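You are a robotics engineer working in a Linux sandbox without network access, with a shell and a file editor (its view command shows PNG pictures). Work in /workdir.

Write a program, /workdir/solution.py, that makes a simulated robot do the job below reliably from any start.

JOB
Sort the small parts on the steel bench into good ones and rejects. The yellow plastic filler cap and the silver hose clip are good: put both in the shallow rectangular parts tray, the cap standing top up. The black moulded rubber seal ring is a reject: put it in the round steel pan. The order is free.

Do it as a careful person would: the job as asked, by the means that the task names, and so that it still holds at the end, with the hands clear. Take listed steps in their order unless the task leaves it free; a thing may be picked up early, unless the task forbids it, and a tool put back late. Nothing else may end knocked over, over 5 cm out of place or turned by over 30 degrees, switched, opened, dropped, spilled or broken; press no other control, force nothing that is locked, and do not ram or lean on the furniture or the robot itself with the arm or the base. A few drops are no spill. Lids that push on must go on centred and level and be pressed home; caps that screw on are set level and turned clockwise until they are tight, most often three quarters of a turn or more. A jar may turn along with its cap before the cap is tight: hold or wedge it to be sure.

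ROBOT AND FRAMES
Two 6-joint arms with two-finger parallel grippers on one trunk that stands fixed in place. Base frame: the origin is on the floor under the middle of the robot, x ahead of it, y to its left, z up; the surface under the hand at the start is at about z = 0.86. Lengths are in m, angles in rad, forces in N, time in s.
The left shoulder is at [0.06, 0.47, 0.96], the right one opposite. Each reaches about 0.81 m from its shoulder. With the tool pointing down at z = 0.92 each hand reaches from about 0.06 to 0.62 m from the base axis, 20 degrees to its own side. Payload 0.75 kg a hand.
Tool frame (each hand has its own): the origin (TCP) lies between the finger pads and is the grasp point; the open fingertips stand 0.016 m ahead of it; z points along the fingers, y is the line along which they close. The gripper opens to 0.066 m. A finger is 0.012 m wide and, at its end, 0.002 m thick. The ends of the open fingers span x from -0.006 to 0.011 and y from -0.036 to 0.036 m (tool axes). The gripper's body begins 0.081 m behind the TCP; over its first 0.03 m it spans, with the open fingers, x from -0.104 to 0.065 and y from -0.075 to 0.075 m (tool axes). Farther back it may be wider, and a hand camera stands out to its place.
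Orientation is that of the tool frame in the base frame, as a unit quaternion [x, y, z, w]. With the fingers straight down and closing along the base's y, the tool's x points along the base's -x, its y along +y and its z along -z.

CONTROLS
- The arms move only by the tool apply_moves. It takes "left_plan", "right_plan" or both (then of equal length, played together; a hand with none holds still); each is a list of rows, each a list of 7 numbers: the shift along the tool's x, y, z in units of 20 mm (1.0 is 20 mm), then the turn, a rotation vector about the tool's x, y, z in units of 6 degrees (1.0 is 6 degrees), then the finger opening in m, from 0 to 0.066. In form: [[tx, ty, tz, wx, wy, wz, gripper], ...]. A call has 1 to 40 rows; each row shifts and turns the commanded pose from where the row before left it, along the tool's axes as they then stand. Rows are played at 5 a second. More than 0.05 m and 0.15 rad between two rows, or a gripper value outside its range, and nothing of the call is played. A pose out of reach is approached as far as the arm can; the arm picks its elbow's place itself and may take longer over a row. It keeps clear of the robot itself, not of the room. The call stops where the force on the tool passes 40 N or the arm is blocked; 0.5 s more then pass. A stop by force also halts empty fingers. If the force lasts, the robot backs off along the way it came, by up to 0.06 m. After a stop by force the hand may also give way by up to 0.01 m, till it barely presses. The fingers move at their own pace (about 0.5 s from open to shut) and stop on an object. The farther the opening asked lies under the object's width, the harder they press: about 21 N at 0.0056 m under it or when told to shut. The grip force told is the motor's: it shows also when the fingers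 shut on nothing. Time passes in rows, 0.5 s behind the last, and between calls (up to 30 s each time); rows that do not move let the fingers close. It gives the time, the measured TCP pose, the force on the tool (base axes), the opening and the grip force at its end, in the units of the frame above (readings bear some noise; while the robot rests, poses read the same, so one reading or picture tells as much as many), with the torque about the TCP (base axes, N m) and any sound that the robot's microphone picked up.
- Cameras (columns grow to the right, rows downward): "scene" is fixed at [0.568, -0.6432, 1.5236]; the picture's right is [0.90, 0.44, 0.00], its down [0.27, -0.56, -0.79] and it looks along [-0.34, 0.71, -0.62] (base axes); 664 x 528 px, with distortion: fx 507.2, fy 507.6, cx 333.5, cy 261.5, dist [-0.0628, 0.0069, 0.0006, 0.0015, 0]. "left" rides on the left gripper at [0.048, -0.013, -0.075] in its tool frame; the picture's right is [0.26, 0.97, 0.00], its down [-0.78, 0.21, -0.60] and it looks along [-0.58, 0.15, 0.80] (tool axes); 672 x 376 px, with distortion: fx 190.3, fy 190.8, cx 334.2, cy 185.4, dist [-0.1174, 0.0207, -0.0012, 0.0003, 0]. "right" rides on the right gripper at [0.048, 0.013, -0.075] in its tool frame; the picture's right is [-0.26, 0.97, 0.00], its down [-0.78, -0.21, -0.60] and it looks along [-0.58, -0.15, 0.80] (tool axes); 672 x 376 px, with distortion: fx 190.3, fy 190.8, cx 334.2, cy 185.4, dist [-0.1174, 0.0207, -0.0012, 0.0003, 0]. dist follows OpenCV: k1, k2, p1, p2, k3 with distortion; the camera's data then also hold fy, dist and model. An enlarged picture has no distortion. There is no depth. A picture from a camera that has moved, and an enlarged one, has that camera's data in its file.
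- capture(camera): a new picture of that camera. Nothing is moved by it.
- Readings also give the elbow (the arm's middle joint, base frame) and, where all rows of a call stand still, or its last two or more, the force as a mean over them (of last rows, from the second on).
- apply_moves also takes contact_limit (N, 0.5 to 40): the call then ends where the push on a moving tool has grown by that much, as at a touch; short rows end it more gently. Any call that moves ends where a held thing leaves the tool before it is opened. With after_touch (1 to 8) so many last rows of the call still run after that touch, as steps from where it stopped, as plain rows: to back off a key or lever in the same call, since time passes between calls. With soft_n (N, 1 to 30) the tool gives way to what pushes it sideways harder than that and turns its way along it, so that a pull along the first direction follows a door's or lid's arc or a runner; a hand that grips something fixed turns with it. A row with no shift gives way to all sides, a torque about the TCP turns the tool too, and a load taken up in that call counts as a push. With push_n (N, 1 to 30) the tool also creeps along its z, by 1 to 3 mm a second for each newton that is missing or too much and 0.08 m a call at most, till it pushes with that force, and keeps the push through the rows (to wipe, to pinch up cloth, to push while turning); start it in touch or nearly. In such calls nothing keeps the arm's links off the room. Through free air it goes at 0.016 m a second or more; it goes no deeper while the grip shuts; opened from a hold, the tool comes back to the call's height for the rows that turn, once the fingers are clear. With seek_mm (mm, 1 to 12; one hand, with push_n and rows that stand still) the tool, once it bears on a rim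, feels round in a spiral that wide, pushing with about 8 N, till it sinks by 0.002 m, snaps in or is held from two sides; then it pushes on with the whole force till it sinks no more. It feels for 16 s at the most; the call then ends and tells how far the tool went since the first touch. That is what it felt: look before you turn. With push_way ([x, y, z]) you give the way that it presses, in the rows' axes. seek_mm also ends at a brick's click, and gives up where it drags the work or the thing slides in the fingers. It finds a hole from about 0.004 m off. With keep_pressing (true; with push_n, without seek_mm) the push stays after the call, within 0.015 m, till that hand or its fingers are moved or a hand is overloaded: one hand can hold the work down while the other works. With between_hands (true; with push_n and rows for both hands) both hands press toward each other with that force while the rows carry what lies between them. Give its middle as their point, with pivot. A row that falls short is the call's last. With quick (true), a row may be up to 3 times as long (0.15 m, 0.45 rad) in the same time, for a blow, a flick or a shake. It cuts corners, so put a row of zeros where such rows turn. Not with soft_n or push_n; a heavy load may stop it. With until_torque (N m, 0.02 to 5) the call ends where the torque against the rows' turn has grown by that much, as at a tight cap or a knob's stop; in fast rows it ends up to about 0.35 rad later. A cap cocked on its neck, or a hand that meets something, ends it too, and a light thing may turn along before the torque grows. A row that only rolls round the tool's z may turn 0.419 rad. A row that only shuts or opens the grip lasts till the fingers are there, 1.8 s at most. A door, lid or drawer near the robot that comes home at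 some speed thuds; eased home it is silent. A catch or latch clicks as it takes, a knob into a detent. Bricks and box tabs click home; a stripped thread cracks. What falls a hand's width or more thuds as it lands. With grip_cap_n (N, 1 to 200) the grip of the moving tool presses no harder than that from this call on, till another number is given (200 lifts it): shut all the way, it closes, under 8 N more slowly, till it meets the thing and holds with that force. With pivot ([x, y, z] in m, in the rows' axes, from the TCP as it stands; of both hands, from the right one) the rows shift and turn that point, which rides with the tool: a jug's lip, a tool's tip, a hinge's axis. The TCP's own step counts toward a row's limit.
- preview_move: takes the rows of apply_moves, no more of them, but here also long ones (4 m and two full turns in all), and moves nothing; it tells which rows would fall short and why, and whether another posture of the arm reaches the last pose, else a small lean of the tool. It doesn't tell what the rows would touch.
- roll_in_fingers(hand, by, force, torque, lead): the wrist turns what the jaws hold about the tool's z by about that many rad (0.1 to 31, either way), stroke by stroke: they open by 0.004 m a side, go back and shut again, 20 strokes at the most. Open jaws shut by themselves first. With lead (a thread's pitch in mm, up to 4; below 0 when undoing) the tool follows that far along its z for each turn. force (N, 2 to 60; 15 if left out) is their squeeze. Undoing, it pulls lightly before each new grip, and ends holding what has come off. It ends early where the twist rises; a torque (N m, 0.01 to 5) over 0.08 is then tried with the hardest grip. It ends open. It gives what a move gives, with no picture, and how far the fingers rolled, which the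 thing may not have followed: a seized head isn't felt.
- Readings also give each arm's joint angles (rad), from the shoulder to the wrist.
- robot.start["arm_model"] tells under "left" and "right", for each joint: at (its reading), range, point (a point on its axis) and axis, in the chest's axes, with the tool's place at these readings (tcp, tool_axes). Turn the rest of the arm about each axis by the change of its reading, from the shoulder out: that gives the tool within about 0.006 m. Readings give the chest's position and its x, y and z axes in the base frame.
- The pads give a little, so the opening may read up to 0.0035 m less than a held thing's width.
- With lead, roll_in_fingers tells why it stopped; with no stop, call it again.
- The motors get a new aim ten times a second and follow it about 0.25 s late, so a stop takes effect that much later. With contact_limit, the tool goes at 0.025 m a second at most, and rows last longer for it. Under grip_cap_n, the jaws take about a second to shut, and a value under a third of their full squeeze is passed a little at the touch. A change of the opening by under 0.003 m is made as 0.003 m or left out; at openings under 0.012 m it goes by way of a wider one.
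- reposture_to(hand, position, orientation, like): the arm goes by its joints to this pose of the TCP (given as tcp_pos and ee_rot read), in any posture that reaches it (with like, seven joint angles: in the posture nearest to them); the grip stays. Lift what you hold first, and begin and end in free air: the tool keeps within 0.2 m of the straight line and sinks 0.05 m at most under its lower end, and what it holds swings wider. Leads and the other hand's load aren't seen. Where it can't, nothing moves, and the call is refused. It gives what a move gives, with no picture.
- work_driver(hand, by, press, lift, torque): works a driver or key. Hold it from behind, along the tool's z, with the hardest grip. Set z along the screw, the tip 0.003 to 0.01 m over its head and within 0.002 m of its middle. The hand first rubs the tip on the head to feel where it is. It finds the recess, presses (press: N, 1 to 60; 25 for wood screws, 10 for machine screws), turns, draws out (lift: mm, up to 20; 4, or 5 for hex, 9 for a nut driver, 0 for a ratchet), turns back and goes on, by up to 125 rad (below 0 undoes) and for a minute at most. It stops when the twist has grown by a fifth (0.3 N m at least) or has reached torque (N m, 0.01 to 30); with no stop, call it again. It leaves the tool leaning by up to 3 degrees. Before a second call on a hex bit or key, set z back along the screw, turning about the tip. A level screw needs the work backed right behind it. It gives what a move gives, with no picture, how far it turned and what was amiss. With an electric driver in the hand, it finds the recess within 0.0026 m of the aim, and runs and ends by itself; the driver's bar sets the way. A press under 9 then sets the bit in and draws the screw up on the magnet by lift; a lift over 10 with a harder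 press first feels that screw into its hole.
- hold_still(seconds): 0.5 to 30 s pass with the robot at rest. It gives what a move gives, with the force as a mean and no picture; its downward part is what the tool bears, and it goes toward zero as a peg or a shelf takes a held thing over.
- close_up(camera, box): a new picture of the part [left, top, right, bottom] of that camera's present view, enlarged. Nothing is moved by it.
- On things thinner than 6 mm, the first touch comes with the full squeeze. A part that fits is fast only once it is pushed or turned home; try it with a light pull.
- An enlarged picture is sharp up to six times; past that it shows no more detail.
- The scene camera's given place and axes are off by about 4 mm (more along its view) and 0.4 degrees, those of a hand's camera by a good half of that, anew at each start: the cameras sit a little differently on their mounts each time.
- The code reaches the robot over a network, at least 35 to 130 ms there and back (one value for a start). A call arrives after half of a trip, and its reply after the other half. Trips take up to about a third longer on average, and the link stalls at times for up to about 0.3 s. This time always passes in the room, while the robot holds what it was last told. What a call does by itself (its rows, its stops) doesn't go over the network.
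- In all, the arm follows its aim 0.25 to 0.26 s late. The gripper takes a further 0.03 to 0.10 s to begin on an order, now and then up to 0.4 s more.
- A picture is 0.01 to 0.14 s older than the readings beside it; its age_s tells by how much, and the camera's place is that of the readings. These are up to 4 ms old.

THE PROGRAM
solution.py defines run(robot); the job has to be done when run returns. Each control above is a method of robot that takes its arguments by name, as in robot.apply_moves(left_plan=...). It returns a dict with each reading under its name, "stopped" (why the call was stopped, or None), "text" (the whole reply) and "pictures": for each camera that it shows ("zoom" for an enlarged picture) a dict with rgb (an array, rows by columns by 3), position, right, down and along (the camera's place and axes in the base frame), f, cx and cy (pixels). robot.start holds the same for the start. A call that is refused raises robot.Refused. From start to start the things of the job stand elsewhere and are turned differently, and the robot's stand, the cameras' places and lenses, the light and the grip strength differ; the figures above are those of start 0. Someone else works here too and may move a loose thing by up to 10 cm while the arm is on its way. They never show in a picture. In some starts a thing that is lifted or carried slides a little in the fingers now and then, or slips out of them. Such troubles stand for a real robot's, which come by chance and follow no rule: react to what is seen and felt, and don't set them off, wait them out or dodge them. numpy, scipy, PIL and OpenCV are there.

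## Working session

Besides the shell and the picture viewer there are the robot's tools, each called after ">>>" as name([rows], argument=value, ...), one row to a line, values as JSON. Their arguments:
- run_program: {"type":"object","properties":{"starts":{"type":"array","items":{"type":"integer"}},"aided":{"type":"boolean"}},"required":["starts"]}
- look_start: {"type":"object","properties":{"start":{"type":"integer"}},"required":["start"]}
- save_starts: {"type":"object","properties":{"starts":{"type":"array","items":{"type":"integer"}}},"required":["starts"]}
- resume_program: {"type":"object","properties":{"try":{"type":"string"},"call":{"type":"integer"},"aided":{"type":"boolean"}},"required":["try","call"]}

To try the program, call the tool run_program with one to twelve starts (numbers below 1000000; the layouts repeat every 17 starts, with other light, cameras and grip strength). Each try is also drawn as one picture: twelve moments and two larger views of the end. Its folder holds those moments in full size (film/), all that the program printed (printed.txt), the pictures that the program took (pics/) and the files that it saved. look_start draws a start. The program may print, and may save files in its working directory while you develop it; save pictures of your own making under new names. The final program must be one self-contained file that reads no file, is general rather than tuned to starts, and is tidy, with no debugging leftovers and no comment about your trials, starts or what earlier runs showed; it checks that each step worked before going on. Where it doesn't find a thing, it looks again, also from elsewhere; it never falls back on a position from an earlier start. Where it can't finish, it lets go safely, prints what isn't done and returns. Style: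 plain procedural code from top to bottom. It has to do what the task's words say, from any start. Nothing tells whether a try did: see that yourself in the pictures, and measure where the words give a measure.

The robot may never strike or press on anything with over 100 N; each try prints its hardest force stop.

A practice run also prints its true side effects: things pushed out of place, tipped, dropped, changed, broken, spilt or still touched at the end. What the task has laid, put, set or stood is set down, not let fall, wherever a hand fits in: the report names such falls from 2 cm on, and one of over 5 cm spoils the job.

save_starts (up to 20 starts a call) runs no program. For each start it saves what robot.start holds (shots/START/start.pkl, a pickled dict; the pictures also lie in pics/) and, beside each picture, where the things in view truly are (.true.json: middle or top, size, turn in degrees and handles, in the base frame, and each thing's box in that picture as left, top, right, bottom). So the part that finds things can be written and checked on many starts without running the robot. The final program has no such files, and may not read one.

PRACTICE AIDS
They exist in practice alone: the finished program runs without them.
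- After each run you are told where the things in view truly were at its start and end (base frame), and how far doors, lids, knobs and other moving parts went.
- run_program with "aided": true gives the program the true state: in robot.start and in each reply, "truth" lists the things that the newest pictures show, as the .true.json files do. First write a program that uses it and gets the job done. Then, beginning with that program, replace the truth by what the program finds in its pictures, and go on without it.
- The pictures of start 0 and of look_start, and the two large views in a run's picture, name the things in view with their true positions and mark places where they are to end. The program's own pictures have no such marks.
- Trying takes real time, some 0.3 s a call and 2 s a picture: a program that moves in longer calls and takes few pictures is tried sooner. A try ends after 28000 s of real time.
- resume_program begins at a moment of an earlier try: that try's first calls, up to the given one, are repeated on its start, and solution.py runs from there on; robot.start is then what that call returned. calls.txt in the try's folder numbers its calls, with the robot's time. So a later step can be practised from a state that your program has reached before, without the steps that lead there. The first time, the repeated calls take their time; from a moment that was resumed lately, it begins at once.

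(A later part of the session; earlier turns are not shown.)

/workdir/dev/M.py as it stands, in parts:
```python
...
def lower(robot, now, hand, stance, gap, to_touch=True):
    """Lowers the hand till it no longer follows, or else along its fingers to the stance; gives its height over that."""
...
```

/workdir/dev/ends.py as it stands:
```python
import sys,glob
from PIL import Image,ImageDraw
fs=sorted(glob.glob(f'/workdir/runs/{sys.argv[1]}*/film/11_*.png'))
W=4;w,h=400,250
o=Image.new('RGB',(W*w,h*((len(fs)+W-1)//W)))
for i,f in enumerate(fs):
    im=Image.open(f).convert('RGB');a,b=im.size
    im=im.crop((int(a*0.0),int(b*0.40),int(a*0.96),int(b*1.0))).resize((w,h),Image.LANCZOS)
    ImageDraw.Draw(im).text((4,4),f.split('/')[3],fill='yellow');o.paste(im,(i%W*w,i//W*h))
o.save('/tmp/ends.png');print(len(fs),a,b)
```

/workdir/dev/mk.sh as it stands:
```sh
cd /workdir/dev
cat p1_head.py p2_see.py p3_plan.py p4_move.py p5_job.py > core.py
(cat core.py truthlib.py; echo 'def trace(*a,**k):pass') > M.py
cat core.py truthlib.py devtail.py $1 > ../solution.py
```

>>> run_program(starts=[2013,2014,2015,2016,2017,2018,2019,2020,2021,2022,2023,2024])

```text
start 2013: the program ran to its end; ended at 149 s after 144 calls; force stops 0; side effects: none; picture: runs/023_start2013/film.png
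truly, at the start (base frame, m): oil filler cap middle [0.43, -0.03, 0.873], turned -90.0 degrees; parts tray top [0.62, -0.03, 0.863], turned -90.0 degrees; 36 mm hose clip middle [0.469, -0.19, 0.866], turned 28.0 degrees; 72 mm oil seal middle [0.428, 0.082, 0.865], turned -126.0 degrees; drip pan middle [0.464, 0.28, 0.893], turned -90.0 degrees; fitting bench bushes drawer middle [0.442, 0.06, 0.721], slid to 0.0 (shut 0.0, open 0.288); parts tray middle [0.62, -0.03, 0.875], turned -90.0 degrees; sponge middle [0.62, -0.2, 0.876]
truly, at the end (base frame, m): oil filler cap middle [0.642, -0.041, 0.876], turned -87.0 degrees; parts tray top [0.619, -0.03, 0.863], turned -90.0 degrees; 36 mm hose clip middle [0.615, -0.095, 0.869], turned -7.0 degrees; 72 mm oil seal middle [0.458, 0.259, 0.869], turned -118.0 degrees; drip pan middle [0.459, 0.278, 0.893], turned -89.0 degrees
truly, parts that move: fitting bench bushes drawer slides from 0 (shut) to 288 (open) mm: 0 at the start, 0 to 0 on the way, 0 at the end; fitting bench springs drawer slides from 0 (shut) to 288 (open) mm: 0 at the start, 0 to 0 on the way, 0 at the end; valve spring retainer slides from 0 (shut) to 18 (open) mm: -0 at the start, -0 to -0 on the way, -0 at the end; fitting bench sockets drawer slides from 0 (shut) to 288 (open) mm: 0 at the start, 0 to 0 on the way, 0 at the end
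Done: the cap and the clip are in the tray, the seal is in the pan.

start 2014: the program ran to its end; ended at 159 s after 157 calls; force stops 0; side effects: none; picture: runs/023_start2014/film.png
truly, at the start (base frame, m): oil filler cap middle [0.43, -0.08, 0.873], turned -90.0 degrees; parts tray top [0.62, -0.08, 0.863], turned -90.0 degrees; 36 mm hose clip middle [0.349, -0.125, 0.866], turned -110.0 degrees; 72 mm oil seal middle [0.397, 0.023, 0.865], turned 97.0 degrees; drip pan middle [0.449, 0.231, 0.893], turned 37.0 degrees; sponge middle [0.62, -0.25, 0.876]; parts tray middle [0.62, -0.08, 0.875], turned -90.0 degrees; fitting bench bushes drawer middle [0.442, 0.01, 0.721], slid to 0.0 (shut 0.0, open 0.288)
truly, at the end (base frame, m): oil filler cap middle [0.64, -0.093, 0.876], turned -86.0 degrees; parts tray top [0.622, -0.087, 0.863], turned -90.0 degrees; 36 mm hose clip middle [0.605, -0.146, 0.869], turned -161.0 degrees; 72 mm oil seal middle [0.454, 0.209, 0.869], turned 99.0 degrees; drip pan middle [0.45, 0.23, 0.893], turned 36.0 degrees
truly, parts that move: fitting bench bushes drawer slides from 0 (shut) to 288 (open) mm: 0 at the start, 0 to 0 on the way, 0 at the end; fitting bench sockets drawer slides from 0 (shut) to 288 (open) mm: 0 at the start, 0 to 0 on the way, 0 at the end; fitting bench springs drawer slides from 0 (shut) to 288 (open) mm: 0 at the start, 0 to 0 on the way, 0 at the end; valve spring retainer slides from 0 (shut) to 18 (open) mm: -0 at the start, -0 to -0 on the way, -0 at the end
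Done: the cap and the clip are in the tray, the seal is in the pan.

start 2015: the program ran to its end; ended at 159 s after 153 calls; force stops 0; side effects: none; picture: runs/023_start2015/film.png
truly, at the start (base frame, m): oil filler cap middle [0.33, -0.08, 0.873], turned -90.0 degrees; parts tray top [0.52, -0.08, 0.863], turned -90.0 degrees; 36 mm hose clip middle [0.4, -0.271, 0.866], turned -158.0 degrees; 72 mm oil seal middle [0.35, 0.049, 0.865], turned 36.0 degrees; drip pan middle [0.4, 0.277, 0.893], turned -7.0 degrees; sponge middle [0.52, -0.25, 0.876]; parts tray middle [0.52, -0.08, 0.875], turned -90.0 degrees; combination spanner middle [0.53, 0.259, 0.864], turned -96.0 degrees; fitting bench bushes drawer middle [0.342, 0.01, 0.721], slid to 0.0 (shut 0.0, open 0.288)
truly, at the end (base frame, m): oil filler cap middle [0.536, -0.068, 0.876], turned -109.0 degrees; parts tray top [0.52, -0.078, 0.863], turned -90.0 degrees; 36 mm hose clip middle [0.504, -0.122, 0.869], turned -168.0 degrees; 72 mm oil seal middle [0.407, 0.261, 0.869], turned 65.0 degrees; drip pan middle [0.4, 0.277, 0.893], turned -7.0 degrees; fitting bench sockets drawer middle [0.342, 0.6, 0.721], slid to 0.0 (shut 0.0, open 0.288); 62 mm ball bearing middle [0.59, 0.4, 0.869], turned -90.0 degrees
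truly, parts that move: fitting bench bushes drawer slides from 0 (shut) to 288 (open) mm: 0 at the start, 0 to 0 on the way, 0 at the end; fitting bench sockets drawer slides from 0 (shut) to 288 (open) mm: 0 at the start, 0 to 0 on the way, 0 at the end; valve spring retainer slides from 0 (shut) to 18 (open) mm: -0 at the start, -0 to -0 on the way, -0 at the end
Done: the cap and the clip are in the tray, the seal is in the pan.

start 2016: the program ran to its end; ended at 209 s after 186 calls; force stops 0; side effects: none; picture: runs/023_start2016/film.png
truly, at the start (base frame, m): oil filler cap middle [0.38, 0.07, 0.873], turned -90.0 degrees; parts tray top [0.57, 0.07, 0.863], turned -90.0 degrees; 36 mm hose clip middle [0.416, -0.062, 0.866], turned 83.0 degrees; 72 mm oil seal middle [0.428, 0.161, 0.865], turned 168.0 degrees; drip pan middle [0.429, 0.465, 0.893], turned -33.0 degrees; sponge middle [0.57, -0.1, 0.876]; parts tray middle [0.57, 0.07, 0.875], turned -90.0 degrees; combination spanner middle [0.58, 0.409, 0.864], turned -96.0 degrees
truly, at the end (base frame, m): oil filler cap middle [0.558, 0.125, 0.876], turned -30.0 degrees; parts tray top [0.569, 0.069, 0.863], turned -90.0 degrees; 36 mm hose clip middle [0.595, 0.073, 0.869], turned 120.0 degrees; 72 mm oil seal middle [0.43, 0.475, 0.869], turned -154.0 degrees; drip pan middle [0.428, 0.462, 0.893], turned -34.0 degrees; combination spanner middle [0.58, 0.409, 0.864], turned -96.0 degrees
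truly, parts that move: fitting bench bushes drawer slides from 0 (shut) to 288 (open) mm: 0 at the start, 0 to 0 on the way, 0 at the end; fitting bench springs drawer slides from 0 (shut) to 288 (open) mm: 0 at the start, 0 to 0 on the way, 0 at the end; valve spring retainer slides from 0 (shut) to 18 (open) mm: -0 at the start, -0 to -0 on the way, -0 at the end; fitting bench sockets drawer slides from 0 (shut) to 288 (open) mm: 0 at the start, 0 to 0 on the way, 0 at the end; fitting bench nuts drawer slides from 0 (shut) to 288 (open) mm: 0 at the start, 0 to 0 on the way, 0 at the end
Done: the cap and the clip are in the tray, the seal is in the pan.

start 2017: the program ran to its end; ended at 162 s after 155 calls; force stops 0; side effects: none; picture: runs/023_start2017/film.png
truly, at the start (base frame, m): oil filler cap middle [0.33, -0.08, 0.873], turned -90.0 degrees; parts tray top [0.52, -0.08, 0.863], turned -90.0 degrees; 36 mm hose clip middle [0.299, -0.197, 0.866], turned -131.0 degrees; 72 mm oil seal middle [0.344, 0.039, 0.865], turned -39.0 degrees; drip pan middle [0.371, 0.334, 0.893], turned 107.0 degrees; parts tray middle [0.52, -0.08, 0.875], turned -90.0 degrees; sponge middle [0.52, -0.25, 0.876]; combination spanner middle [0.53, 0.259, 0.864], turned -96.0 degrees; fitting bench bushes drawer middle [0.342, 0.01, 0.721], slid to 0.0 (shut 0.0, open 0.288); wrench socket middle [0.65, 0.18, 0.879], turned -90.0 degrees
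truly, at the end (base frame, m): oil filler cap middle [0.498, -0.128, 0.876], turned -149.0 degrees; parts tray top [0.517, -0.077, 0.863], turned -90.0 degrees; 36 mm hose clip middle [0.518, -0.055, 0.869], turned -130.0 degrees; 72 mm oil seal middle [0.372, 0.307, 0.869], turned -15.0 degrees; drip pan middle [0.369, 0.333, 0.893], turned 106.0 degrees; 62 mm ball bearing middle [0.59, 0.4, 0.869], turned -90.0 degrees
truly, parts that move: fitting bench bushes drawer slides from 0 (shut) to 288 (open) mm: 0 at the start, 0 to 0 on the way, 0 at the end; fitting bench sockets drawer slides from 0 (shut) to 288 (open) mm: 0 at the start, 0 to 0 on the way, 0 at the end; fitting bench springs drawer slides from 0 (shut) to 288 (open) mm: 0 at the start, 0 to 0 on the way, 0 at the end; valve spring retainer slides from 0 (shut) to 18 (open) mm: -0 at the start, -0 to -0 on the way, -0 at the end
Done: the cap and the clip are in the tray, the seal is in the pan.

start 2018: the program ran to its end; ended at 188 s after 175 calls; force stops 0; side effects: none; picture: runs/023_start2018/film.png
truly, at the start (base frame, m): oil filler cap middle [0.33, -0.08, 0.873], turned -90.0 degrees; parts tray top [0.52, -0.08, 0.863], turned -90.0 degrees; 36 mm hose clip middle [0.26, -0.138, 0.866], turned -65.0 degrees; 72 mm oil seal middle [0.31, 0.009, 0.865], turned -124.0 degrees; drip pan middle [0.311, 0.156, 0.893], turned -87.0 degrees; sponge middle [0.52, -0.25, 0.876]; parts tray middle [0.52, -0.08, 0.875], turned -90.0 degrees; combination spanner middle [0.53, 0.259, 0.864], turned -96.0 degrees; fitting bench bushes drawer middle [0.342, 0.01, 0.721], slid to 0.0 (shut 0.0, open 0.288)
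truly, at the end (base frame, m): oil filler cap middle [0.514, -0.129, 0.876], turned -113.0 degrees; parts tray top [0.522, -0.078, 0.863], turned -90.0 degrees; 36 mm hose clip middle [0.537, -0.062, 0.869], turned -109.0 degrees; 72 mm oil seal middle [0.331, 0.164, 0.869], turned -95.0 degrees; drip pan middle [0.313, 0.161, 0.893], turned -87.0 degrees; 62 mm ball bearing middle [0.59, 0.4, 0.869], turned -90.0 degrees
truly, parts that move: fitting bench bushes drawer slides from 0 (shut) to 288 (open) mm: 0 at the start, 0 to 0 on the way, 0 at the end; fitting bench sockets drawer slides from 0 (shut) to 288 (open) mm: 0 at the start, 0 to 0 on the way, 0 at the end; fitting bench springs drawer slides from 0 (shut) to 288 (open) mm: 0 at the start, 0 to 0 on the way, 0 at the end; valve spring retainer slides from 0 (shut) to 18 (open) mm: -0 at the start, -0 to -0 on the way, -0 at the end
Done: the cap and the clip are in the tray, the seal is in the pan.

start 2019: the program ran to its end; ended at 263 s after 247 calls; force stops 0; side effects: none; picture: runs/023_start2019/film.png
truly, at the start (base frame, m): oil filler cap middle [0.33, 0.07, 0.873], turned -90.0 degrees; parts tray top [0.52, 0.07, 0.863], turned -90.0 degrees; 36 mm hose clip middle [0.391, 0.092, 0.866], turned -176.0 degrees; 72 mm oil seal middle [0.29, 0.178, 0.865], turned 139.0 degrees; drip pan middle [0.354, 0.353, 0.893], turned 95.0 degrees; combination spanner middle [0.53, 0.409, 0.864], turned -96.0 degrees; 62 mm ball bearing middle [0.59, 0.55, 0.869], turned -90.0 degrees; wrench socket middle [0.65, 0.33, 0.879], turned -90.0 degrees; valve spring retainer middle [0.69, 0.44, 0.899], slid to -0.0 (shut 0.0, open 0.018); valve spring retainer middle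 [0.69, 0.51, 0.899], slid to -0.0 (shut 0.0, open 0.018); valve spring middle [0.69, 0.44, 0.874], turned -90.0 degrees; valve spring middle [0.69, 0.51, 0.874], turned -90.0 degrees; parts tray middle [0.52, 0.07, 0.875], turned -90.0 degrees
truly, at the end (base frame, m): oil filler cap middle [0.512, 0.117, 0.876], turned -70.0 degrees; parts tray top [0.522, 0.073, 0.863], turned -90.0 degrees; 36 mm hose clip middle [0.533, 0.033, 0.869], turned 133.0 degrees; 72 mm oil seal middle [0.354, 0.334, 0.869], turned 162.0 degrees; drip pan middle [0.353, 0.353, 0.893], turned 95.0 degrees; combination spanner middle [0.53, 0.409, 0.864], turned -96.0 degrees; 62 mm ball bearing middle [0.59, 0.55, 0.869], turned -90.0 degrees
truly, parts that move: valve spring retainer slides from 0 (shut) to 18 (open) mm: -0 at the start, -0 to -0 on the way, -0 at the end; fitting bench springs drawer slides from 0 (shut) to 288 (open) mm: 0 at the start, 0 to 0 on the way, 0 at the end
Done: the cap and the clip are in the tray, the seal is in the pan.

start 2020: the program ran to its end; ended at 159 s after 154 calls; force stops 0; side effects: none; picture: runs/023_start2020/film.png
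truly, at the start (base frame, m): oil filler cap middle [0.33, 0.07, 0.873], turned -90.0 degrees; parts tray top [0.52, 0.07, 0.863], turned -90.0 degrees; 36 mm hose clip middle [0.388, -0.087, 0.866], turned -111.0 degrees; 72 mm oil seal middle [0.355, 0.193, 0.865], turned 81.0 degrees; drip pan middle [0.359, 0.459, 0.893], turned 155.0 degrees; combination spanner middle [0.53, 0.409, 0.864], turned -96.0 degrees; parts tray middle [0.52, 0.07, 0.875], turned -90.0 degrees; fitting bench bushes drawer middle [0.342, 0.16, 0.721], slid to 0.0 (shut 0.0, open 0.288); wrench socket middle [0.65, 0.33, 0.879], turned -90.0 degrees
truly, at the end (base frame, m): oil filler cap middle [0.508, 0.12, 0.876], turned -5.0 degrees; parts tray top [0.519, 0.073, 0.863], turned -90.0 degrees; 36 mm hose clip middle [0.527, 0.031, 0.869], turned -132.0 degrees; 72 mm oil seal middle [0.362, 0.442, 0.869], turned 129.0 degrees; drip pan middle [0.357, 0.46, 0.893], turned 156.0 degrees; combination spanner middle [0.53, 0.409, 0.864], turned -96.0 degrees; 62 mm ball bearing middle [0.59, 0.55, 0.869], turned -90.0 degrees
truly, parts that move: fitting bench bushes drawer slides from 0 (shut) to 288 (open) mm: 0 at the start, 0 to 0 on the way, 0 at the end; fitting bench springs drawer slides from 0 (shut) to 288 (open) mm: 0 at the start, 0 to 0 on the way, 0 at the end; valve spring retainer slides from 0 (shut) to 18 (open) mm: -0 at the start, -0 to -0 on the way, -0 at the end
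Done: the cap and the clip are in the tray, the seal is in the pan.

start 2021: the program ran to its end; ended at 147 s after 144 calls; force stops 0; side effects: none; picture: runs/023_start2021/film.png
truly, at the start (base frame, m): oil filler cap middle [0.33, -0.18, 0.873], turned -90.0 degrees; parts tray top [0.52, -0.18, 0.863], turned -90.0 degrees; 36 mm hose clip middle [0.395, -0.154, 0.866], turned 111.0 degrees; 72 mm oil seal middle [0.311, -0.092, 0.865], turned -48.0 degrees; drip pan middle [0.342, 0.232, 0.893], turned -165.0 degrees; parts tray middle [0.52, -0.18, 0.875], turned -90.0 degrees; combination spanner middle [0.53, 0.159, 0.864], turned -96.0 degrees; sponge middle [0.52, -0.35, 0.876]; fitting bench bushes drawer middle [0.342, -0.09, 0.721], slid to 0.0 (shut 0.0, open 0.288); wrench socket middle [0.65, 0.08, 0.879], turned -90.0 degrees
truly, at the end (base frame, m): oil filler cap middle [0.52, -0.227, 0.876], turned -122.0 degrees; parts tray top [0.522, -0.182, 0.863], turned -90.0 degrees; 36 mm hose clip middle [0.53, -0.125, 0.869], turned 137.0 degrees; 72 mm oil seal middle [0.362, 0.242, 0.869], turned 22.0 degrees; drip pan middle [0.343, 0.231, 0.893], turned -165.0 degrees; sponge middle [0.52, -0.35, 0.876]
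truly, parts that move: fitting bench bushes drawer slides from 0 (shut) to 288 (open) mm: 0 at the start, 0 to 0 on the way, 0 at the end; fitting bench sockets drawer slides from 0 (shut) to 288 (open) mm: 0 at the start, 0 to 0 on the way, 0 at the end; valve spring retainer slides from 0 (shut) to 18 (open) mm: -0 at the start, -0 to -0 on the way, -0 at the end
Done: the cap and the clip are in the tray, the seal is in the pan.

start 2022: the program ran to its end; ended at 153 s after 142 calls; force stops 0; side effects: none; picture: runs/023_start2022/film.png
truly, at the start (base frame, m): oil filler cap middle [0.33, -0.08, 0.873], turned -90.0 degrees; parts tray top [0.52, -0.08, 0.863], turned -90.0 degrees; 36 mm hose clip middle [0.352, -0.238, 0.866], turned 27.0 degrees; 72 mm oil seal middle [0.346, 0.016, 0.865], turned -27.0 degrees; drip pan middle [0.339, 0.286, 0.893], turned -36.0 degrees; sponge middle [0.52, -0.25, 0.876]; parts tray middle [0.52, -0.08, 0.875], turned -90.0 degrees; combination spanner middle [0.53, 0.259, 0.864], turned -96.0 degrees; fitting bench bushes drawer middle [0.342, 0.01, 0.721], slid to 0.0 (shut 0.0, open 0.288)
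truly, at the end (base frame, m): oil filler cap middle [0.531, -0.081, 0.876], turned -78.0 degrees; parts tray top [0.517, -0.083, 0.863], turned -90.0 degrees; 36 mm hose clip middle [0.515, -0.137, 0.869], turned 9.0 degrees; 72 mm oil seal middle [0.339, 0.266, 0.869], turned 4.0 degrees; drip pan middle [0.338, 0.29, 0.893], turned -34.0 degrees; 62 mm ball bearing middle [0.59, 0.4, 0.869], turned -90.0 degrees
truly, parts that move: fitting bench bushes drawer slides from 0 (shut) to 288 (open) mm: 0 at the start, 0 to 0 on the way, 0 at the end; fitting bench sockets drawer slides from 0 (shut) to 288 (open) mm: 0 at the start, 0 to 0 on the way, 0 at the end; valve spring retainer slides from 0 (shut) to 18 (open) mm: -0 at the start, -0 to -0 on the way, -0 at the end
Done: the cap and the clip are in the tray, the seal is in the pan.

start 2023: the program ran to its end; ended at 163 s after 156 calls; force stops 0; side effects: none; picture: runs/023_start2023/film.png
truly, at the start (base frame, m): oil filler cap middle [0.33, -0.08, 0.873], turned -90.0 degrees; parts tray top [0.52, -0.08, 0.863], turned -90.0 degrees; 36 mm hose clip middle [0.357, -0.238, 0.866], turned -155.0 degrees; 72 mm oil seal middle [0.356, 0.036, 0.865], turned -140.0 degrees; drip pan middle [0.323, 0.208, 0.893], turned -180.0 degrees; parts tray middle [0.52, -0.08, 0.875], turned -90.0 degrees; sponge middle [0.52, -0.25, 0.876]; combination spanner middle [0.53, 0.259, 0.864], turned -96.0 degrees; fitting bench bushes drawer middle [0.342, 0.01, 0.721], slid to 0.0 (shut 0.0, open 0.288)
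truly, at the end (base frame, m): oil filler cap middle [0.533, -0.073, 0.876], turned -120.0 degrees; parts tray top [0.521, -0.08, 0.863], turned -90.0 degrees; 36 mm hose clip middle [0.507, -0.134, 0.869], turned -168.0 degrees; 72 mm oil seal middle [0.342, 0.203, 0.869], turned -149.0 degrees; drip pan middle [0.325, 0.209, 0.893], turned -180.0 degrees; 62 mm ball bearing middle [0.59, 0.4, 0.869], turned -90.0 degrees
truly, parts that move: fitting bench bushes drawer slides from 0 (shut) to 288 (open) mm: 0 at the start, 0 to 0 on the way, 0 at the end; fitting bench sockets drawer slides from 0 (shut) to 288 (open) mm: 0 at the start, 0 to 0 on the way, 0 at the end; fitting bench springs drawer slides from 0 (shut) to 288 (open) mm: 0 at the start, 0 to 0 on the way, 0 at the end; valve spring retainer slides from 0 (shut) to 18 (open) mm: -0 at the start, -0 to -0 on the way, -0 at the end
Done: the cap and the clip are in the tray, the seal is in the pan.

start 2024: the program ran to its end; ended at 170 s after 157 calls; force stops 0; side effects: none; picture: runs/023_start2024/film.png
truly, at the start (base frame, m): oil filler cap middle [0.38, 0.02, 0.873], turned -90.0 degrees; parts tray top [0.57, 0.02, 0.863], turned -90.0 degrees; 36 mm hose clip middle [0.412, -0.137, 0.866], turned -10.0 degrees; 72 mm oil seal middle [0.387, 0.108, 0.865], turned 177.0 degrees; drip pan middle [0.393, 0.297, 0.893], turned -74.0 degrees; parts tray middle [0.57, 0.02, 0.875], turned -90.0 degrees; sponge middle [0.57, -0.15, 0.876]; fitting bench bushes drawer middle [0.392, 0.11, 0.721], slid to 0.0 (shut 0.0, open 0.288)
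truly, at the end (base frame, m): oil filler cap middle [0.562, 0.084, 0.876], turned -31.0 degrees; parts tray top [0.569, 0.021, 0.863], turned -90.0 degrees; 36 mm hose clip middle [0.572, -0.026, 0.869], turned 67.0 degrees; 72 mm oil seal middle [0.393, 0.28, 0.869], turned -160.0 degrees; drip pan middle [0.391, 0.293, 0.893], turned -74.0 degrees
truly, parts that move: fitting bench bushes drawer slides from 0 (shut) to 288 (open) mm: 0 at the start, 0 to 0 on the way, 0 at the end; fitting bench springs drawer slides from 0 (shut) to 288 (open) mm: 0 at the start, 0 to 0 on the way, 0 at the end; valve spring retainer slides from 0 (shut) to 18 (open) mm: -0 at the start, -0 to -0 on the way, -0 at the end
Done: the cap and the clip are in the tray, the seal is in the pan.
```

```bash
cd /workdir; cp solution.py dev/safe3.py; python dev/ends.py 023; for s in 2016 2018 2019; do echo $s; awk '{printf "%s ", substr($4,1,2)}' runs/023_start$s/calls.txt | sed 's/ap /./g; s/ca /C/g; s/cl /z/g'; echo; done
```

```text
12 640 400
2016
..Czzzzz.Cz.Cz......Czzzzz.Cz.Cz..........C.............Cz..Czzzzz.Cz.Cz.............C............Cz..Czzzzz.Cz.Cz.................Czzzzz..Cz.Cz.............C.............Cz.Czzzzzzzzzzz
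2018
..Czzzzzz.Cz.Cz.....Czzzzzz.Cz..Cz.............C..............Cz.Czzzzzz.Cz....Czzzzzz.Cz.Cz............C..............Cz..Czzzzzzz.Cz.Cz.............C..............Cz.Czzzzzz
2019
..Czzzzzz.Cz..Cz................Czzzzzz.Cz.Cz..............C.............Cz.Czzzzzz.Cz..Cz.............C..............Cz..Czzzzzzz.Cz.Cz..................Czzzzzzz.Cz.Cz.Cz.z.Cz.Cz................Czzzzzz.Cz.Cz.............C...............Cz.Czzzzzz
```

View /tmp/ends.png

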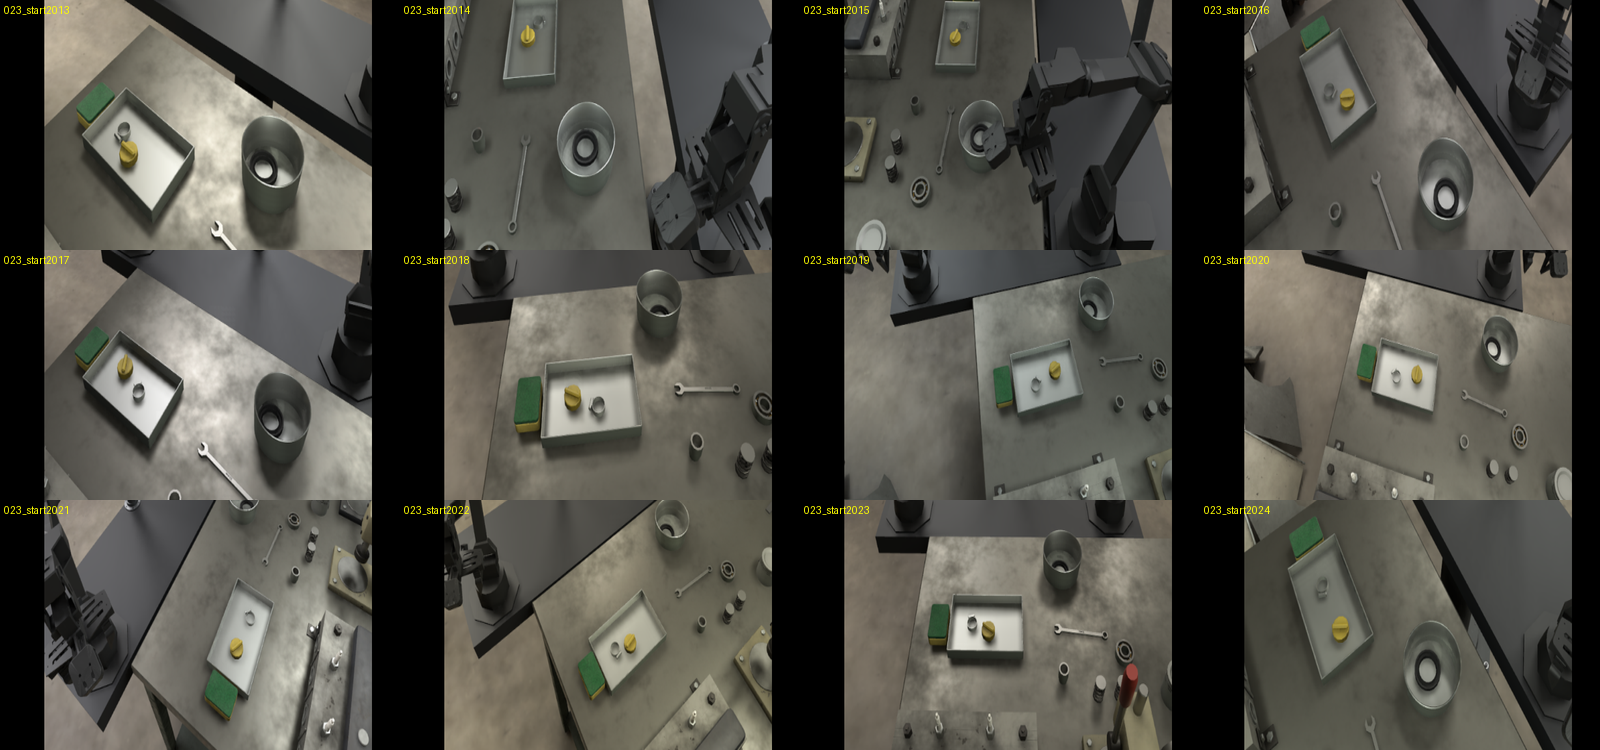

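View /workdir/runs/023_start2019/film.png

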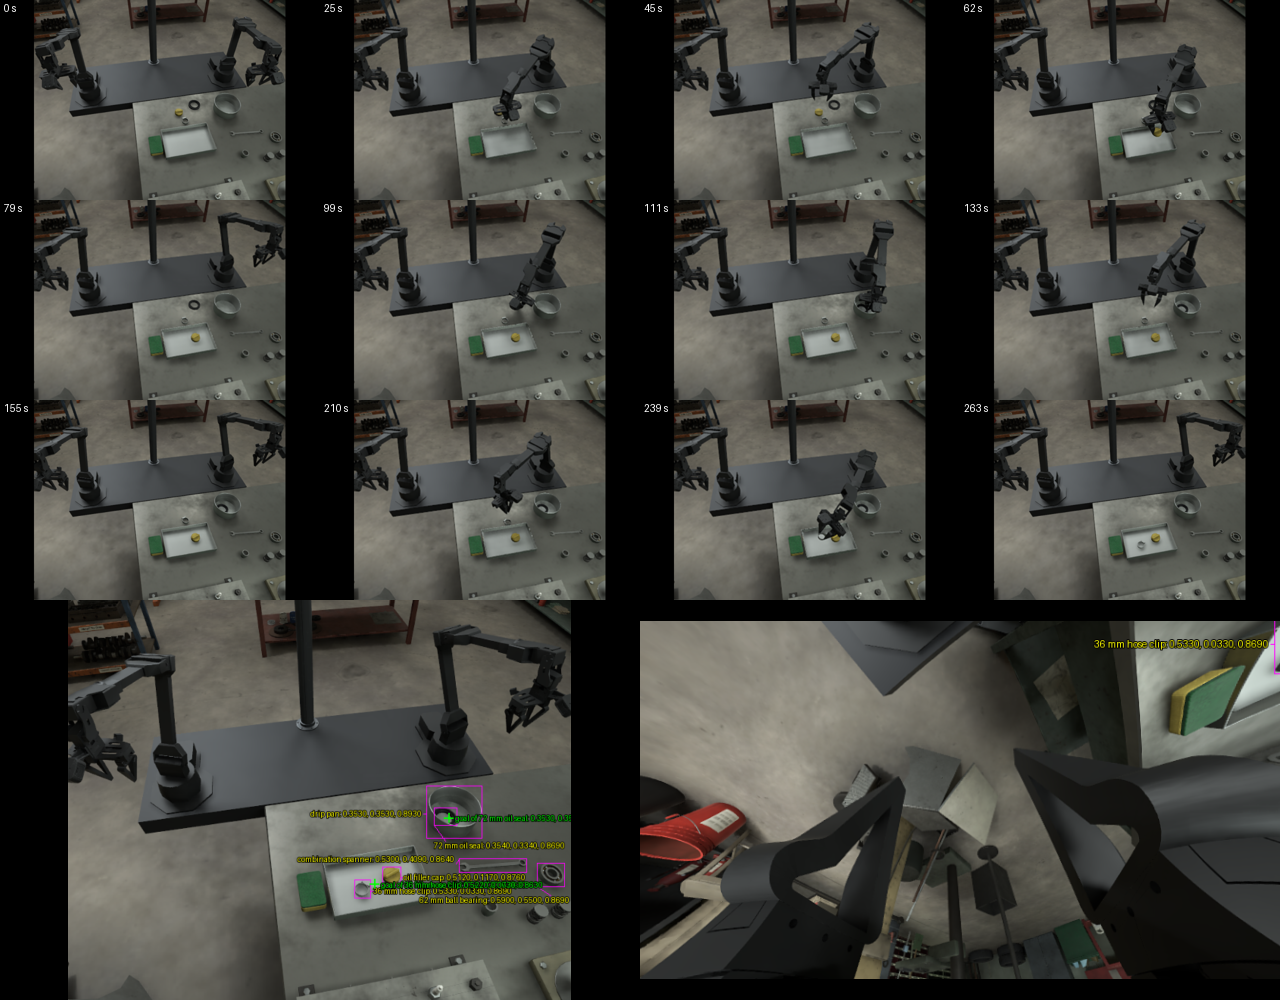

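```bash
cd /workdir/dev; sh mk.sh; echo built
```

```text
built
```

>>> run_program(starts=[2019,2016,2018], aided=true)

```text
start 2019: the program ran to its end; ended at 140 s after 144 calls; force stops 0; side effects: none; picture: runs/024_start2019/film.png
truly, at the start (base frame, m): oil filler cap middle [0.33, 0.07, 0.873], turned -90.0 degrees; parts tray top [0.52, 0.07, 0.863], turned -90.0 degrees; 36 mm hose clip middle [0.391, 0.092, 0.866], turned -176.0 degrees; 72 mm oil seal middle [0.29, 0.178, 0.865], turned 139.0 degrees; drip pan middle [0.354, 0.353, 0.893], turned 95.0 degrees; combination spanner middle [0.53, 0.409, 0.864], turned -96.0 degrees; 62 mm ball bearing middle [0.59, 0.55, 0.869], turned -90.0 degrees; wrench socket middle [0.65, 0.33, 0.879], turned -90.0 degrees; valve spring retainer middle [0.69, 0.44, 0.899], slid to -0.0 (shut 0.0, open 0.018); valve spring retainer middle [0.69, 0.51, 0.899], slid to -0.0 (shut 0.0, open 0.018); valve spring middle [0.69, 0.44, 0.874], turned -90.0 degrees; valve spring middle [0.69, 0.51, 0.874], turned -90.0 degrees; parts tray middle [0.52, 0.07, 0.875], turned -90.0 degrees
truly, at the end (base frame, m): oil filler cap middle [0.532, 0.038, 0.876], turned -90.0 degrees; parts tray top [0.521, 0.072, 0.863], turned -90.0 degrees; 36 mm hose clip middle [0.507, 0.119, 0.869], turned 172.0 degrees; 72 mm oil seal middle [0.355, 0.334, 0.869], turned 161.0 degrees; drip pan middle [0.354, 0.353, 0.893], turned 95.0 degrees; combination spanner middle [0.53, 0.409, 0.864], turned -96.0 degrees; 62 mm ball bearing middle [0.59, 0.55, 0.869], turned -90.0 degrees
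truly, parts that move: valve spring retainer slides from 0 (shut) to 18 (open) mm: -0 at the start, -0 to -0 on the way, -0 at the end; fitting bench springs drawer slides from 0 (shut) to 288 (open) mm: 0 at the start, 0 to 0 on the way, 0 at the end
Done: the cap and the clip are in the tray, the seal is in the pan.

start 2016: the program ran to its end; ended at 149 s after 134 calls; force stops 0; side effects: none; picture: runs/024_start2016/film.png
truly, at the start (base frame, m): oil filler cap middle [0.38, 0.07, 0.873], turned -90.0 degrees; parts tray top [0.57, 0.07, 0.863], turned -90.0 degrees; 36 mm hose clip middle [0.416, -0.062, 0.866], turned 83.0 degrees; 72 mm oil seal middle [0.428, 0.161, 0.865], turned 168.0 degrees; drip pan middle [0.429, 0.465, 0.893], turned -33.0 degrees; sponge middle [0.57, -0.1, 0.876]; parts tray middle [0.57, 0.07, 0.875], turned -90.0 degrees; combination spanner middle [0.58, 0.409, 0.864], turned -96.0 degrees
truly, at the end (base frame, m): oil filler cap middle [0.556, 0.125, 0.876], turned -30.0 degrees; parts tray top [0.57, 0.07, 0.863], turned -90.0 degrees; 36 mm hose clip middle [0.596, 0.073, 0.869], turned 107.0 degrees; 72 mm oil seal middle [0.43, 0.436, 0.869], turned -171.0 degrees; drip pan middle [0.429, 0.462, 0.893], turned -34.0 degrees; combination spanner middle [0.58, 0.409, 0.864], turned -96.0 degrees
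truly, parts that move: fitting bench bushes drawer slides from 0 (shut) to 288 (open) mm: 0 at the start, 0 to 0 on the way, 0 at the end; fitting bench springs drawer slides from 0 (shut) to 288 (open) mm: 0 at the start, 0 to 0 on the way, 0 at the end; valve spring retainer slides from 0 (shut) to 18 (open) mm: -0 at the start, -0 to -0 on the way, -0 at the end; fitting bench sockets drawer slides from 0 (shut) to 288 (open) mm: 0 at the start, 0 to 0 on the way, 0 at the end; fitting bench nuts drawer slides from 0 (shut) to 288 (open) mm: 0 at the start, 0 to 0 on the way, 0 at the end
Done: the cap and the clip are in the tray, the seal is in the pan.

start 2018: the program ran to its end; ended at 170 s after 161 calls; force stops 0; side effects: none; picture: runs/024_start2018/film.png
truly, at the start (base frame, m): oil filler cap middle [0.33, -0.08, 0.873], turned -90.0 degrees; parts tray top [0.52, -0.08, 0.863], turned -90.0 degrees; 36 mm hose clip middle [0.26, -0.138, 0.866], turned -65.0 degrees; 72 mm oil seal middle [0.31, 0.009, 0.865], turned -124.0 degrees; drip pan middle [0.311, 0.156, 0.893], turned -87.0 degrees; sponge middle [0.52, -0.25, 0.876]; parts tray middle [0.52, -0.08, 0.875], turned -90.0 degrees; combination spanner middle [0.53, 0.259, 0.864], turned -96.0 degrees; fitting bench bushes drawer middle [0.342, 0.01, 0.721], slid to 0.0 (shut 0.0, open 0.288)
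truly, at the end (base frame, m): oil filler cap middle [0.535, -0.068, 0.876], turned -123.0 degrees; parts tray top [0.52, -0.08, 0.863], turned -90.0 degrees; 36 mm hose clip middle [0.508, -0.128, 0.869], turned -168.0 degrees; 72 mm oil seal middle [0.311, 0.147, 0.869], turned -90.0 degrees; drip pan middle [0.31, 0.163, 0.893], turned -85.0 degrees; 62 mm ball bearing middle [0.59, 0.4, 0.869], turned -90.0 degrees
truly, parts that move: fitting bench bushes drawer slides from 0 (shut) to 288 (open) mm: 0 at the start, 0 to 0 on the way, 0 at the end; fitting bench sockets drawer slides from 0 (shut) to 288 (open) mm: 0 at the start, 0 to 0 on the way, 0 at the end; fitting bench springs drawer slides from 0 (shut) to 288 (open) mm: 0 at the start, 0 to 0 on the way, 0 at the end; valve spring retainer slides from 0 (shut) to 18 (open) mm: -0 at the start, -0 to -0 on the way, -0 at the end
Done: the cap and the clip are in the tray, the seal is in the pan.
```

```bash
cd /workdir; cp dev/safe3.py solution.py; python dev/rep.py 024 | cut -c1-220
```

```text
024_start2016 
    @5.7 seal->pan l0 c0.9 .70 .77 T3.0 G11.5 s.52 s.48 S2.9,11.2 .87 
    @52.8 cap->tray l20 c1.8 .94 .95 T2.5 G45.8 s.64 S0.5,45.8 .70 
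    @98.2 clip->tray l35 c3.5 .90 .83 T1.3 G34.7 s.76 S4.0,34.7 .74
024_start2018 
    @6.0 cap->tray r10 c0.4 .96 .00 N 
    @26.8 clip->tray r10 c0.6 .91 .87 T-0.8 G32.3 s.78 S-0.4,32.3 .91 
    @74.0 seal->pan l5 c0.9 .79(13,17,-4) .71 T0.7 G11.5 s.82 S3.1,11.5 .89 
    @117.5 cap->tray r25 c1.5 .96 .96 T-1.7 G45.1 s.78 S-1.3,45.1 .53
024_start2019 
    @3.0 clip->tray l10 c0.5 .91 .91 T-1.6 G32.7 s.78 S-2.6,32.7 .91 
    @48.1 seal->pan l0 c0.9 .77 .69 T-2.5 G8.6 s.79 S3.3,8.4 .95 
    @90.9 cap->tray l25 c1.7 .95 .94 T-2.6 G46.2 s.75 S-3.5,46.2 .95
```

```bash
cd /workdir; awk '{d=$2-p;p=$2; if ((NR>=9&&NR<=34)||(NR>=126&&NR<=205)) printf "%s:%s(%.1f) ", $1, substr($4,1,2), d}' runs/023_start2019/calls.txt; echo; echo; awk '{d=$2-p;p=$2; if ((NR>=8&&NR<=22)||(NR>=102&&NR<=136)) printf "%s:%s(%.1f) ", $1, substr($4,1,2), d}' runs/023_start2016/calls.txt; echo; ls runs/023_start2019/pics | grep png | tr '\n' ' '
```

```text
9:cl(0.2) 10:ap(5.7) 11:ca(0.1) 12:cl(0.0) 13:ap(1.5) 14:ap(0.8) 15:ca(0.0) 16:cl(0.1) 17:ap(1.2) 18:ap(0.8) 19:ap(0.8) 20:ap(0.8) 21:ap(0.8) 22:ap(0.7) 23:ap(0.8) 24:ap(1.4) 25:ap(2.0) 26:ap(1.2) 27:ap(1.0) 28:ap(0.9) 29:ap(1.4) 30:ap(0.9) 31:ap(1.0) 32:ap(3.4) 33:ca(0.1) 34:cl(2.7) 126:cl(0.3) 127:cl(0.4) 128:cl(0.2) 129:cl(0.5) 130:cl(0.2) 131:ap(4.7) 132:ca(0.0) 133:cl(0.1) 134:ap(1.7) 135:ca(0.1) 136:cl(0.1) 137:ap(1.2) 138:ap(1.0) 139:ap(0.8) 140:ap(0.7) 141:ap(0.8) 142:ap(0.8) 143:ap(0.9) 144:ap(0.8) 145:ap(1.3) 146:ap(1.5) 147:ap(1.0) 148:ap(1.1) 149:ap(1.0) 150:ap(0.8) 151:ap(1.6) 152:ap(0.9) 153:ap(1.0) 154:ap(3.4) 155:ca(0.1) 156:cl(2.6) 157:cl(0.3) 158:cl(0.2) 159:cl(0.4) 160:cl(0.3) 161:cl(0.4) 162:cl(0.2) 163:ap(3.7) 164:ca(0.0) 165:cl(0.1) 166:ap(3.8) 167:ca(0.1) 168:cl(0.1) 169:ap(3.7) 170:ca(0.1) 171:cl(0.1) 172:ap(17.0) 173:cl(0.1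) 174:ap(4.8) 175:ca(0.1) 176:cl(0.1) 177:ap(1.7) 178:ca(0.0) 179:cl(0.1) 180:ap(1.4) 181:ap(0.8) 182:ap(0.8) 183:ap(0.8) 184:ap(0.8) 185:ap(0.7) 186:ap(0.8) 187:ap(1.4) 188:ap(1.4) 189:ap(1.6) 190:ap(0.8) 191:ap(0.8) 192:ap(1.4) 193:ap(0.9) 194:ap(1.0) 195:ap(3.4) 196:ca(0.1) 197:cl(2.5) 198:cl(0.3) 199:cl(0.2) 200:cl(0.5) 201:cl(0.2) 202:cl(0.4) 203:ap(4.6) 204:ca(0.0) 205:cl(0.1) 

8:cl(0.5) 9:ap(5.0) 10:ca(0.1) 11:cl(0.2) 12:ap(1.6) 13:ca(0.2) 14:cl(0.1) 15:ap(1.7) 16:ap(1.5) 17:ap(1.2) 18:ap(0.9) 19:ap(1.0) 20:ap(3.3) 21:ca(0.1) 22:cl(3.1) 102:ap(3.7) 103:ca(0.1) 104:cl(2.9) 105:cl(0.3) 106:cl(0.4) 107:cl(0.6) 108:cl(0.6) 109:ap(5.1) 110:ca(0.2) 111:cl(0.1) 112:ap(2.0) 113:ca(0.1) 114:cl(0.2) 115:ap(1.3) 116:ap(1.1) 117:ap(0.8) 118:ap(0.9) 119:ap(0.9) 120:ap(0.8) 121:ap(0.9) 122:ap(1.5) 123:ap(1.5) 124:ap(1.0) 125:ap(1.2) 126:ap(1.1) 127:ap(0.9) 128:ap(1.4) 129:ap(1.1) 130:ap(1.1) 131:ap(4.4) 132:ca(0.2) 133:cl(2.9) 134:cl(0.3) 135:cl(0.4) 136:cl(0.5) 
000_left.png 000_right.png 000_scene.png 003_scene.png 004_zoom.png 005_zoom.png 006_zoom.png 007_zoom.png 008_zoom.png 009_zoom.png 012_left.png 013_zoom.png 016_left.png 017_zoom.png 037_scene.png 038_zoom.png 039_zoom.png 040_zoom.png 041_zoom.png 042_zoom.png 043_zoom.png 046_left.png 047_zoom.png 049_left.png 050_zoom.png 068_scene.png 084_left.png 085_zoom.png 088_scene.png 089_zoom.png 090_zoom.png 091_zoom.png 092_zoom.png 093_zoom.png 094_zoom.png 097_left.png 098_zoom.png 101_left.png 102_zoom.png 119_scene.png 136_left.png 137_zoom.png 141_scene.png 142_zoom.png 143_zoom.png 144_zoom.png 145_zoom.png 146_zoom.png 147_zoom.png 148_zoom.png 151_left.png 152_zoom.png 154_left.png 155_zoom.png 176_scene.png 177_zoom.png 178_zoom.png 179_zoom.png 180_zoom.png 181_zoom.png 182_zoom.png 183_zoom.png 185_left.png 187_zoom.png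 189_left.png 190_zoom.png 192_left.png 193_zoom.png 196_zoom.png 198_left.png 199_zoom.png 201_left.png 202_zoom.png 221_scene.png 222_zoom.png 223_zoom.png 224_zoom.png 225_zoom.png 226_zoom.png 227_zoom.png 229_left.png 230_zoom.png 232_left.png 233_zoom.png 249_scene.png 266_left.png 267_zoom.png 269_scene.png 270_zoom.png 271_zoom.png 272_zoom.png 273_zoom.png 274_zoom.png 275_zoom.png 
```

```bash
cd /workdir; cat > solution.py <<'E'
def run(robot):
    s = robot.start
    print({k: s[k] for k in s if k in ("t", "stopped", "left_tcp_pos", "left_finger_gap", "left_gripper_force")})
    print([l for l in s.get("text", "").splitlines() if ":" not in l or "sound" in l.lower() or "stop" in l.lower()][:4])
E
```

```text
(no output)
```

>>> resume_program(try="023_start2019", call=24)

```text
start 2019: the program ran to its end; ended at 23 s after 0 calls; force stops 0; side effects: clip s17 is still touched; picture: runs/025_start2019/film.png
truly, at the start (base frame, m): oil filler cap middle [0.33, 0.07, 0.873], turned -90.0 degrees; parts tray top [0.52, 0.07, 0.863], turned -90.0 degrees; 36 mm hose clip middle [0.391, 0.092, 0.866], turned -176.0 degrees; 72 mm oil seal middle [0.29, 0.178, 0.865], turned 139.0 degrees; drip pan middle [0.354, 0.353, 0.893], turned 95.0 degrees; combination spanner middle [0.53, 0.409, 0.864], turned -96.0 degrees; 62 mm ball bearing middle [0.59, 0.55, 0.869], turned -90.0 degrees; wrench socket middle [0.65, 0.33, 0.879], turned -90.0 degrees; valve spring retainer middle [0.69, 0.44, 0.899], slid to -0.0 (shut 0.0, open 0.018); valve spring retainer middle [0.69, 0.51, 0.899], slid to -0.0 (shut 0.0, open 0.018); valve spring middle [0.69, 0.44, 0.874], turned -90.0 degrees; valve spring middle [0.69, 0.51, 0.874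], turned -90.0 degrees; parts tray middle [0.52, 0.07, 0.875], turned -90.0 degrees
truly, at the end (base frame, m): parts tray top [0.52, 0.07, 0.863], turned -90.0 degrees; 36 mm hose clip middle [0.392, 0.093, 0.866], turned -176.0 degrees; 72 mm oil seal middle [0.29, 0.178, 0.865], turned 139.0 degrees; drip pan middle [0.354, 0.353, 0.893], turned 95.0 degrees; parts tray middle [0.52, 0.07, 0.875], turned -90.0 degrees; sponge middle [0.52, -0.1, 0.876]; combination spanner middle [0.53, 0.409, 0.864], turned -96.0 degrees; wrench socket middle [0.65, 0.33, 0.879], turned -90.0 degrees; left spark plug middle [0.82, 0.1, 0.972], turned -90.0 degrees; left stud nut middle [0.82, 0.19, 0.953], turned -90.0 degrees; right spark plug middle [0.82, -0.04, 0.972], turned -90.0 degrees
truly, parts that move: valve spring retainer slides from 0 (shut) to 18 (open) mm: -0 at the start, -0 to -0 on the way, -0 at the end; fitting bench springs drawer slides from 0 (shut) to 288 (open) mm: 0 at the start, 0 to 0 on the way, 0 at the end
{'stopped': None, 't': 22.8, 'left_tcp_pos': [0.4008, 0.0943, 0.8778], 'left_finger_gap': 0.0324, 'left_gripper_force': 20.9}
[]
```

>>> resume_program(try="023_start2019", call=26)

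```text
start 2019: the program ran to its end; ended at 25 s after 0 calls; force stops 0; side effects: clip s17 is still touched; picture: runs/026_start2019/film.png
truly, at the start (base frame, m): oil filler cap middle [0.33, 0.07, 0.873], turned -90.0 degrees; parts tray top [0.52, 0.07, 0.863], turned -90.0 degrees; 36 mm hose clip middle [0.391, 0.092, 0.866], turned -176.0 degrees; 72 mm oil seal middle [0.29, 0.178, 0.865], turned 139.0 degrees; drip pan middle [0.354, 0.353, 0.893], turned 95.0 degrees; combination spanner middle [0.53, 0.409, 0.864], turned -96.0 degrees; 62 mm ball bearing middle [0.59, 0.55, 0.869], turned -90.0 degrees; wrench socket middle [0.65, 0.33, 0.879], turned -90.0 degrees; valve spring retainer middle [0.69, 0.44, 0.899], slid to -0.0 (shut 0.0, open 0.018); valve spring retainer middle [0.69, 0.51, 0.899], slid to -0.0 (shut 0.0, open 0.018); valve spring middle [0.69, 0.44, 0.874], turned -90.0 degrees; valve spring middle [0.69, 0.51, 0.874], turned -90.0 degrees; parts tray middle [0.52, 0.07, 0.875], turned -90.0 degrees
truly, at the end (base frame, m): oil filler cap middle [0.33, 0.07, 0.873], turned -90.0 degrees; parts tray top [0.52, 0.07, 0.863], turned -90.0 degrees; 36 mm hose clip middle [0.393, 0.092, 0.895], turned -176.0 degrees; 72 mm oil seal middle [0.29, 0.178, 0.865], turned 139.0 degrees; drip pan middle [0.354, 0.353, 0.893], turned 95.0 degrees; parts tray middle [0.52, 0.07, 0.875], turned -90.0 degrees; sponge middle [0.52, -0.1, 0.876]; combination spanner middle [0.53, 0.409, 0.864], turned -96.0 degrees; wrench socket middle [0.65, 0.33, 0.879], turned -90.0 degrees; left spark plug middle [0.82, 0.1, 0.972], turned -90.0 degrees; left stud nut middle [0.82, 0.19, 0.953], turned -90.0 degrees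; right spark plug middle [0.82, -0.04, 0.972], turned -90.0 degrees
truly, parts that move: valve spring retainer slides from 0 (shut) to 18 (open) mm: -0 at the start, -0 to -0 on the way, -0 at the end
{'stopped': None, 't': 25.4, 'left_tcp_pos': [0.3996, 0.0941, 0.9173], 'left_finger_gap': 0.0321, 'left_gripper_force': 20.9}
[]
```

>>> resume_program(try="023_start2019", call=28)

```text
start 2019: the program ran to its end; ended at 28 s after 0 calls; force stops 0; side effects: none; picture: runs/027_start2019/film.png
truly, at the start (base frame, m): oil filler cap middle [0.33, 0.07, 0.873], turned -90.0 degrees; parts tray top [0.52, 0.07, 0.863], turned -90.0 degrees; 36 mm hose clip middle [0.391, 0.092, 0.866], turned -176.0 degrees; 72 mm oil seal middle [0.29, 0.178, 0.865], turned 139.0 degrees; drip pan middle [0.354, 0.353, 0.893], turned 95.0 degrees; combination spanner middle [0.53, 0.409, 0.864], turned -96.0 degrees; 62 mm ball bearing middle [0.59, 0.55, 0.869], turned -90.0 degrees; wrench socket middle [0.65, 0.33, 0.879], turned -90.0 degrees; valve spring retainer middle [0.69, 0.44, 0.899], slid to -0.0 (shut 0.0, open 0.018); valve spring retainer middle [0.69, 0.51, 0.899], slid to -0.0 (shut 0.0, open 0.018); valve spring middle [0.69, 0.44, 0.874], turned -90.0 degrees; valve spring middle [0.69, 0.51, 0.874], turned -90.0 degrees; parts tray middle [0.52, 0.07, 0.875], turned -90.0 degrees
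truly, at the end (base frame, m): oil filler cap middle [0.33, 0.07, 0.873], turned -90.0 degrees; parts tray top [0.52, 0.07, 0.863], turned -90.0 degrees; 36 mm hose clip middle [0.391, 0.095, 0.866], turned -176.0 degrees; 72 mm oil seal middle [0.29, 0.178, 0.865], turned 139.0 degrees; drip pan middle [0.354, 0.353, 0.893], turned 95.0 degrees; parts tray middle [0.52, 0.07, 0.875], turned -90.0 degrees; sponge middle [0.52, -0.1, 0.876]; combination spanner middle [0.53, 0.409, 0.864], turned -96.0 degrees; wrench socket middle [0.65, 0.33, 0.879], turned -90.0 degrees; left spark plug middle [0.82, 0.1, 0.972], turned -90.0 degrees; left stud nut middle [0.82, 0.19, 0.953], turned -90.0 degrees; right spark plug middle [0.82, -0.04, 0.972], turned -90.0 degrees
truly, parts that move: valve spring retainer slides from 0 (shut) to 18 (open) mm: -0 at the start, -0 to -0 on the way, -0 at the end
{'stopped': None, 't': 28.0, 'left_tcp_pos': [0.4016, 0.0944, 0.9375], 'left_finger_gap': 0.0, 'left_gripper_force': 16.4}
[]
```

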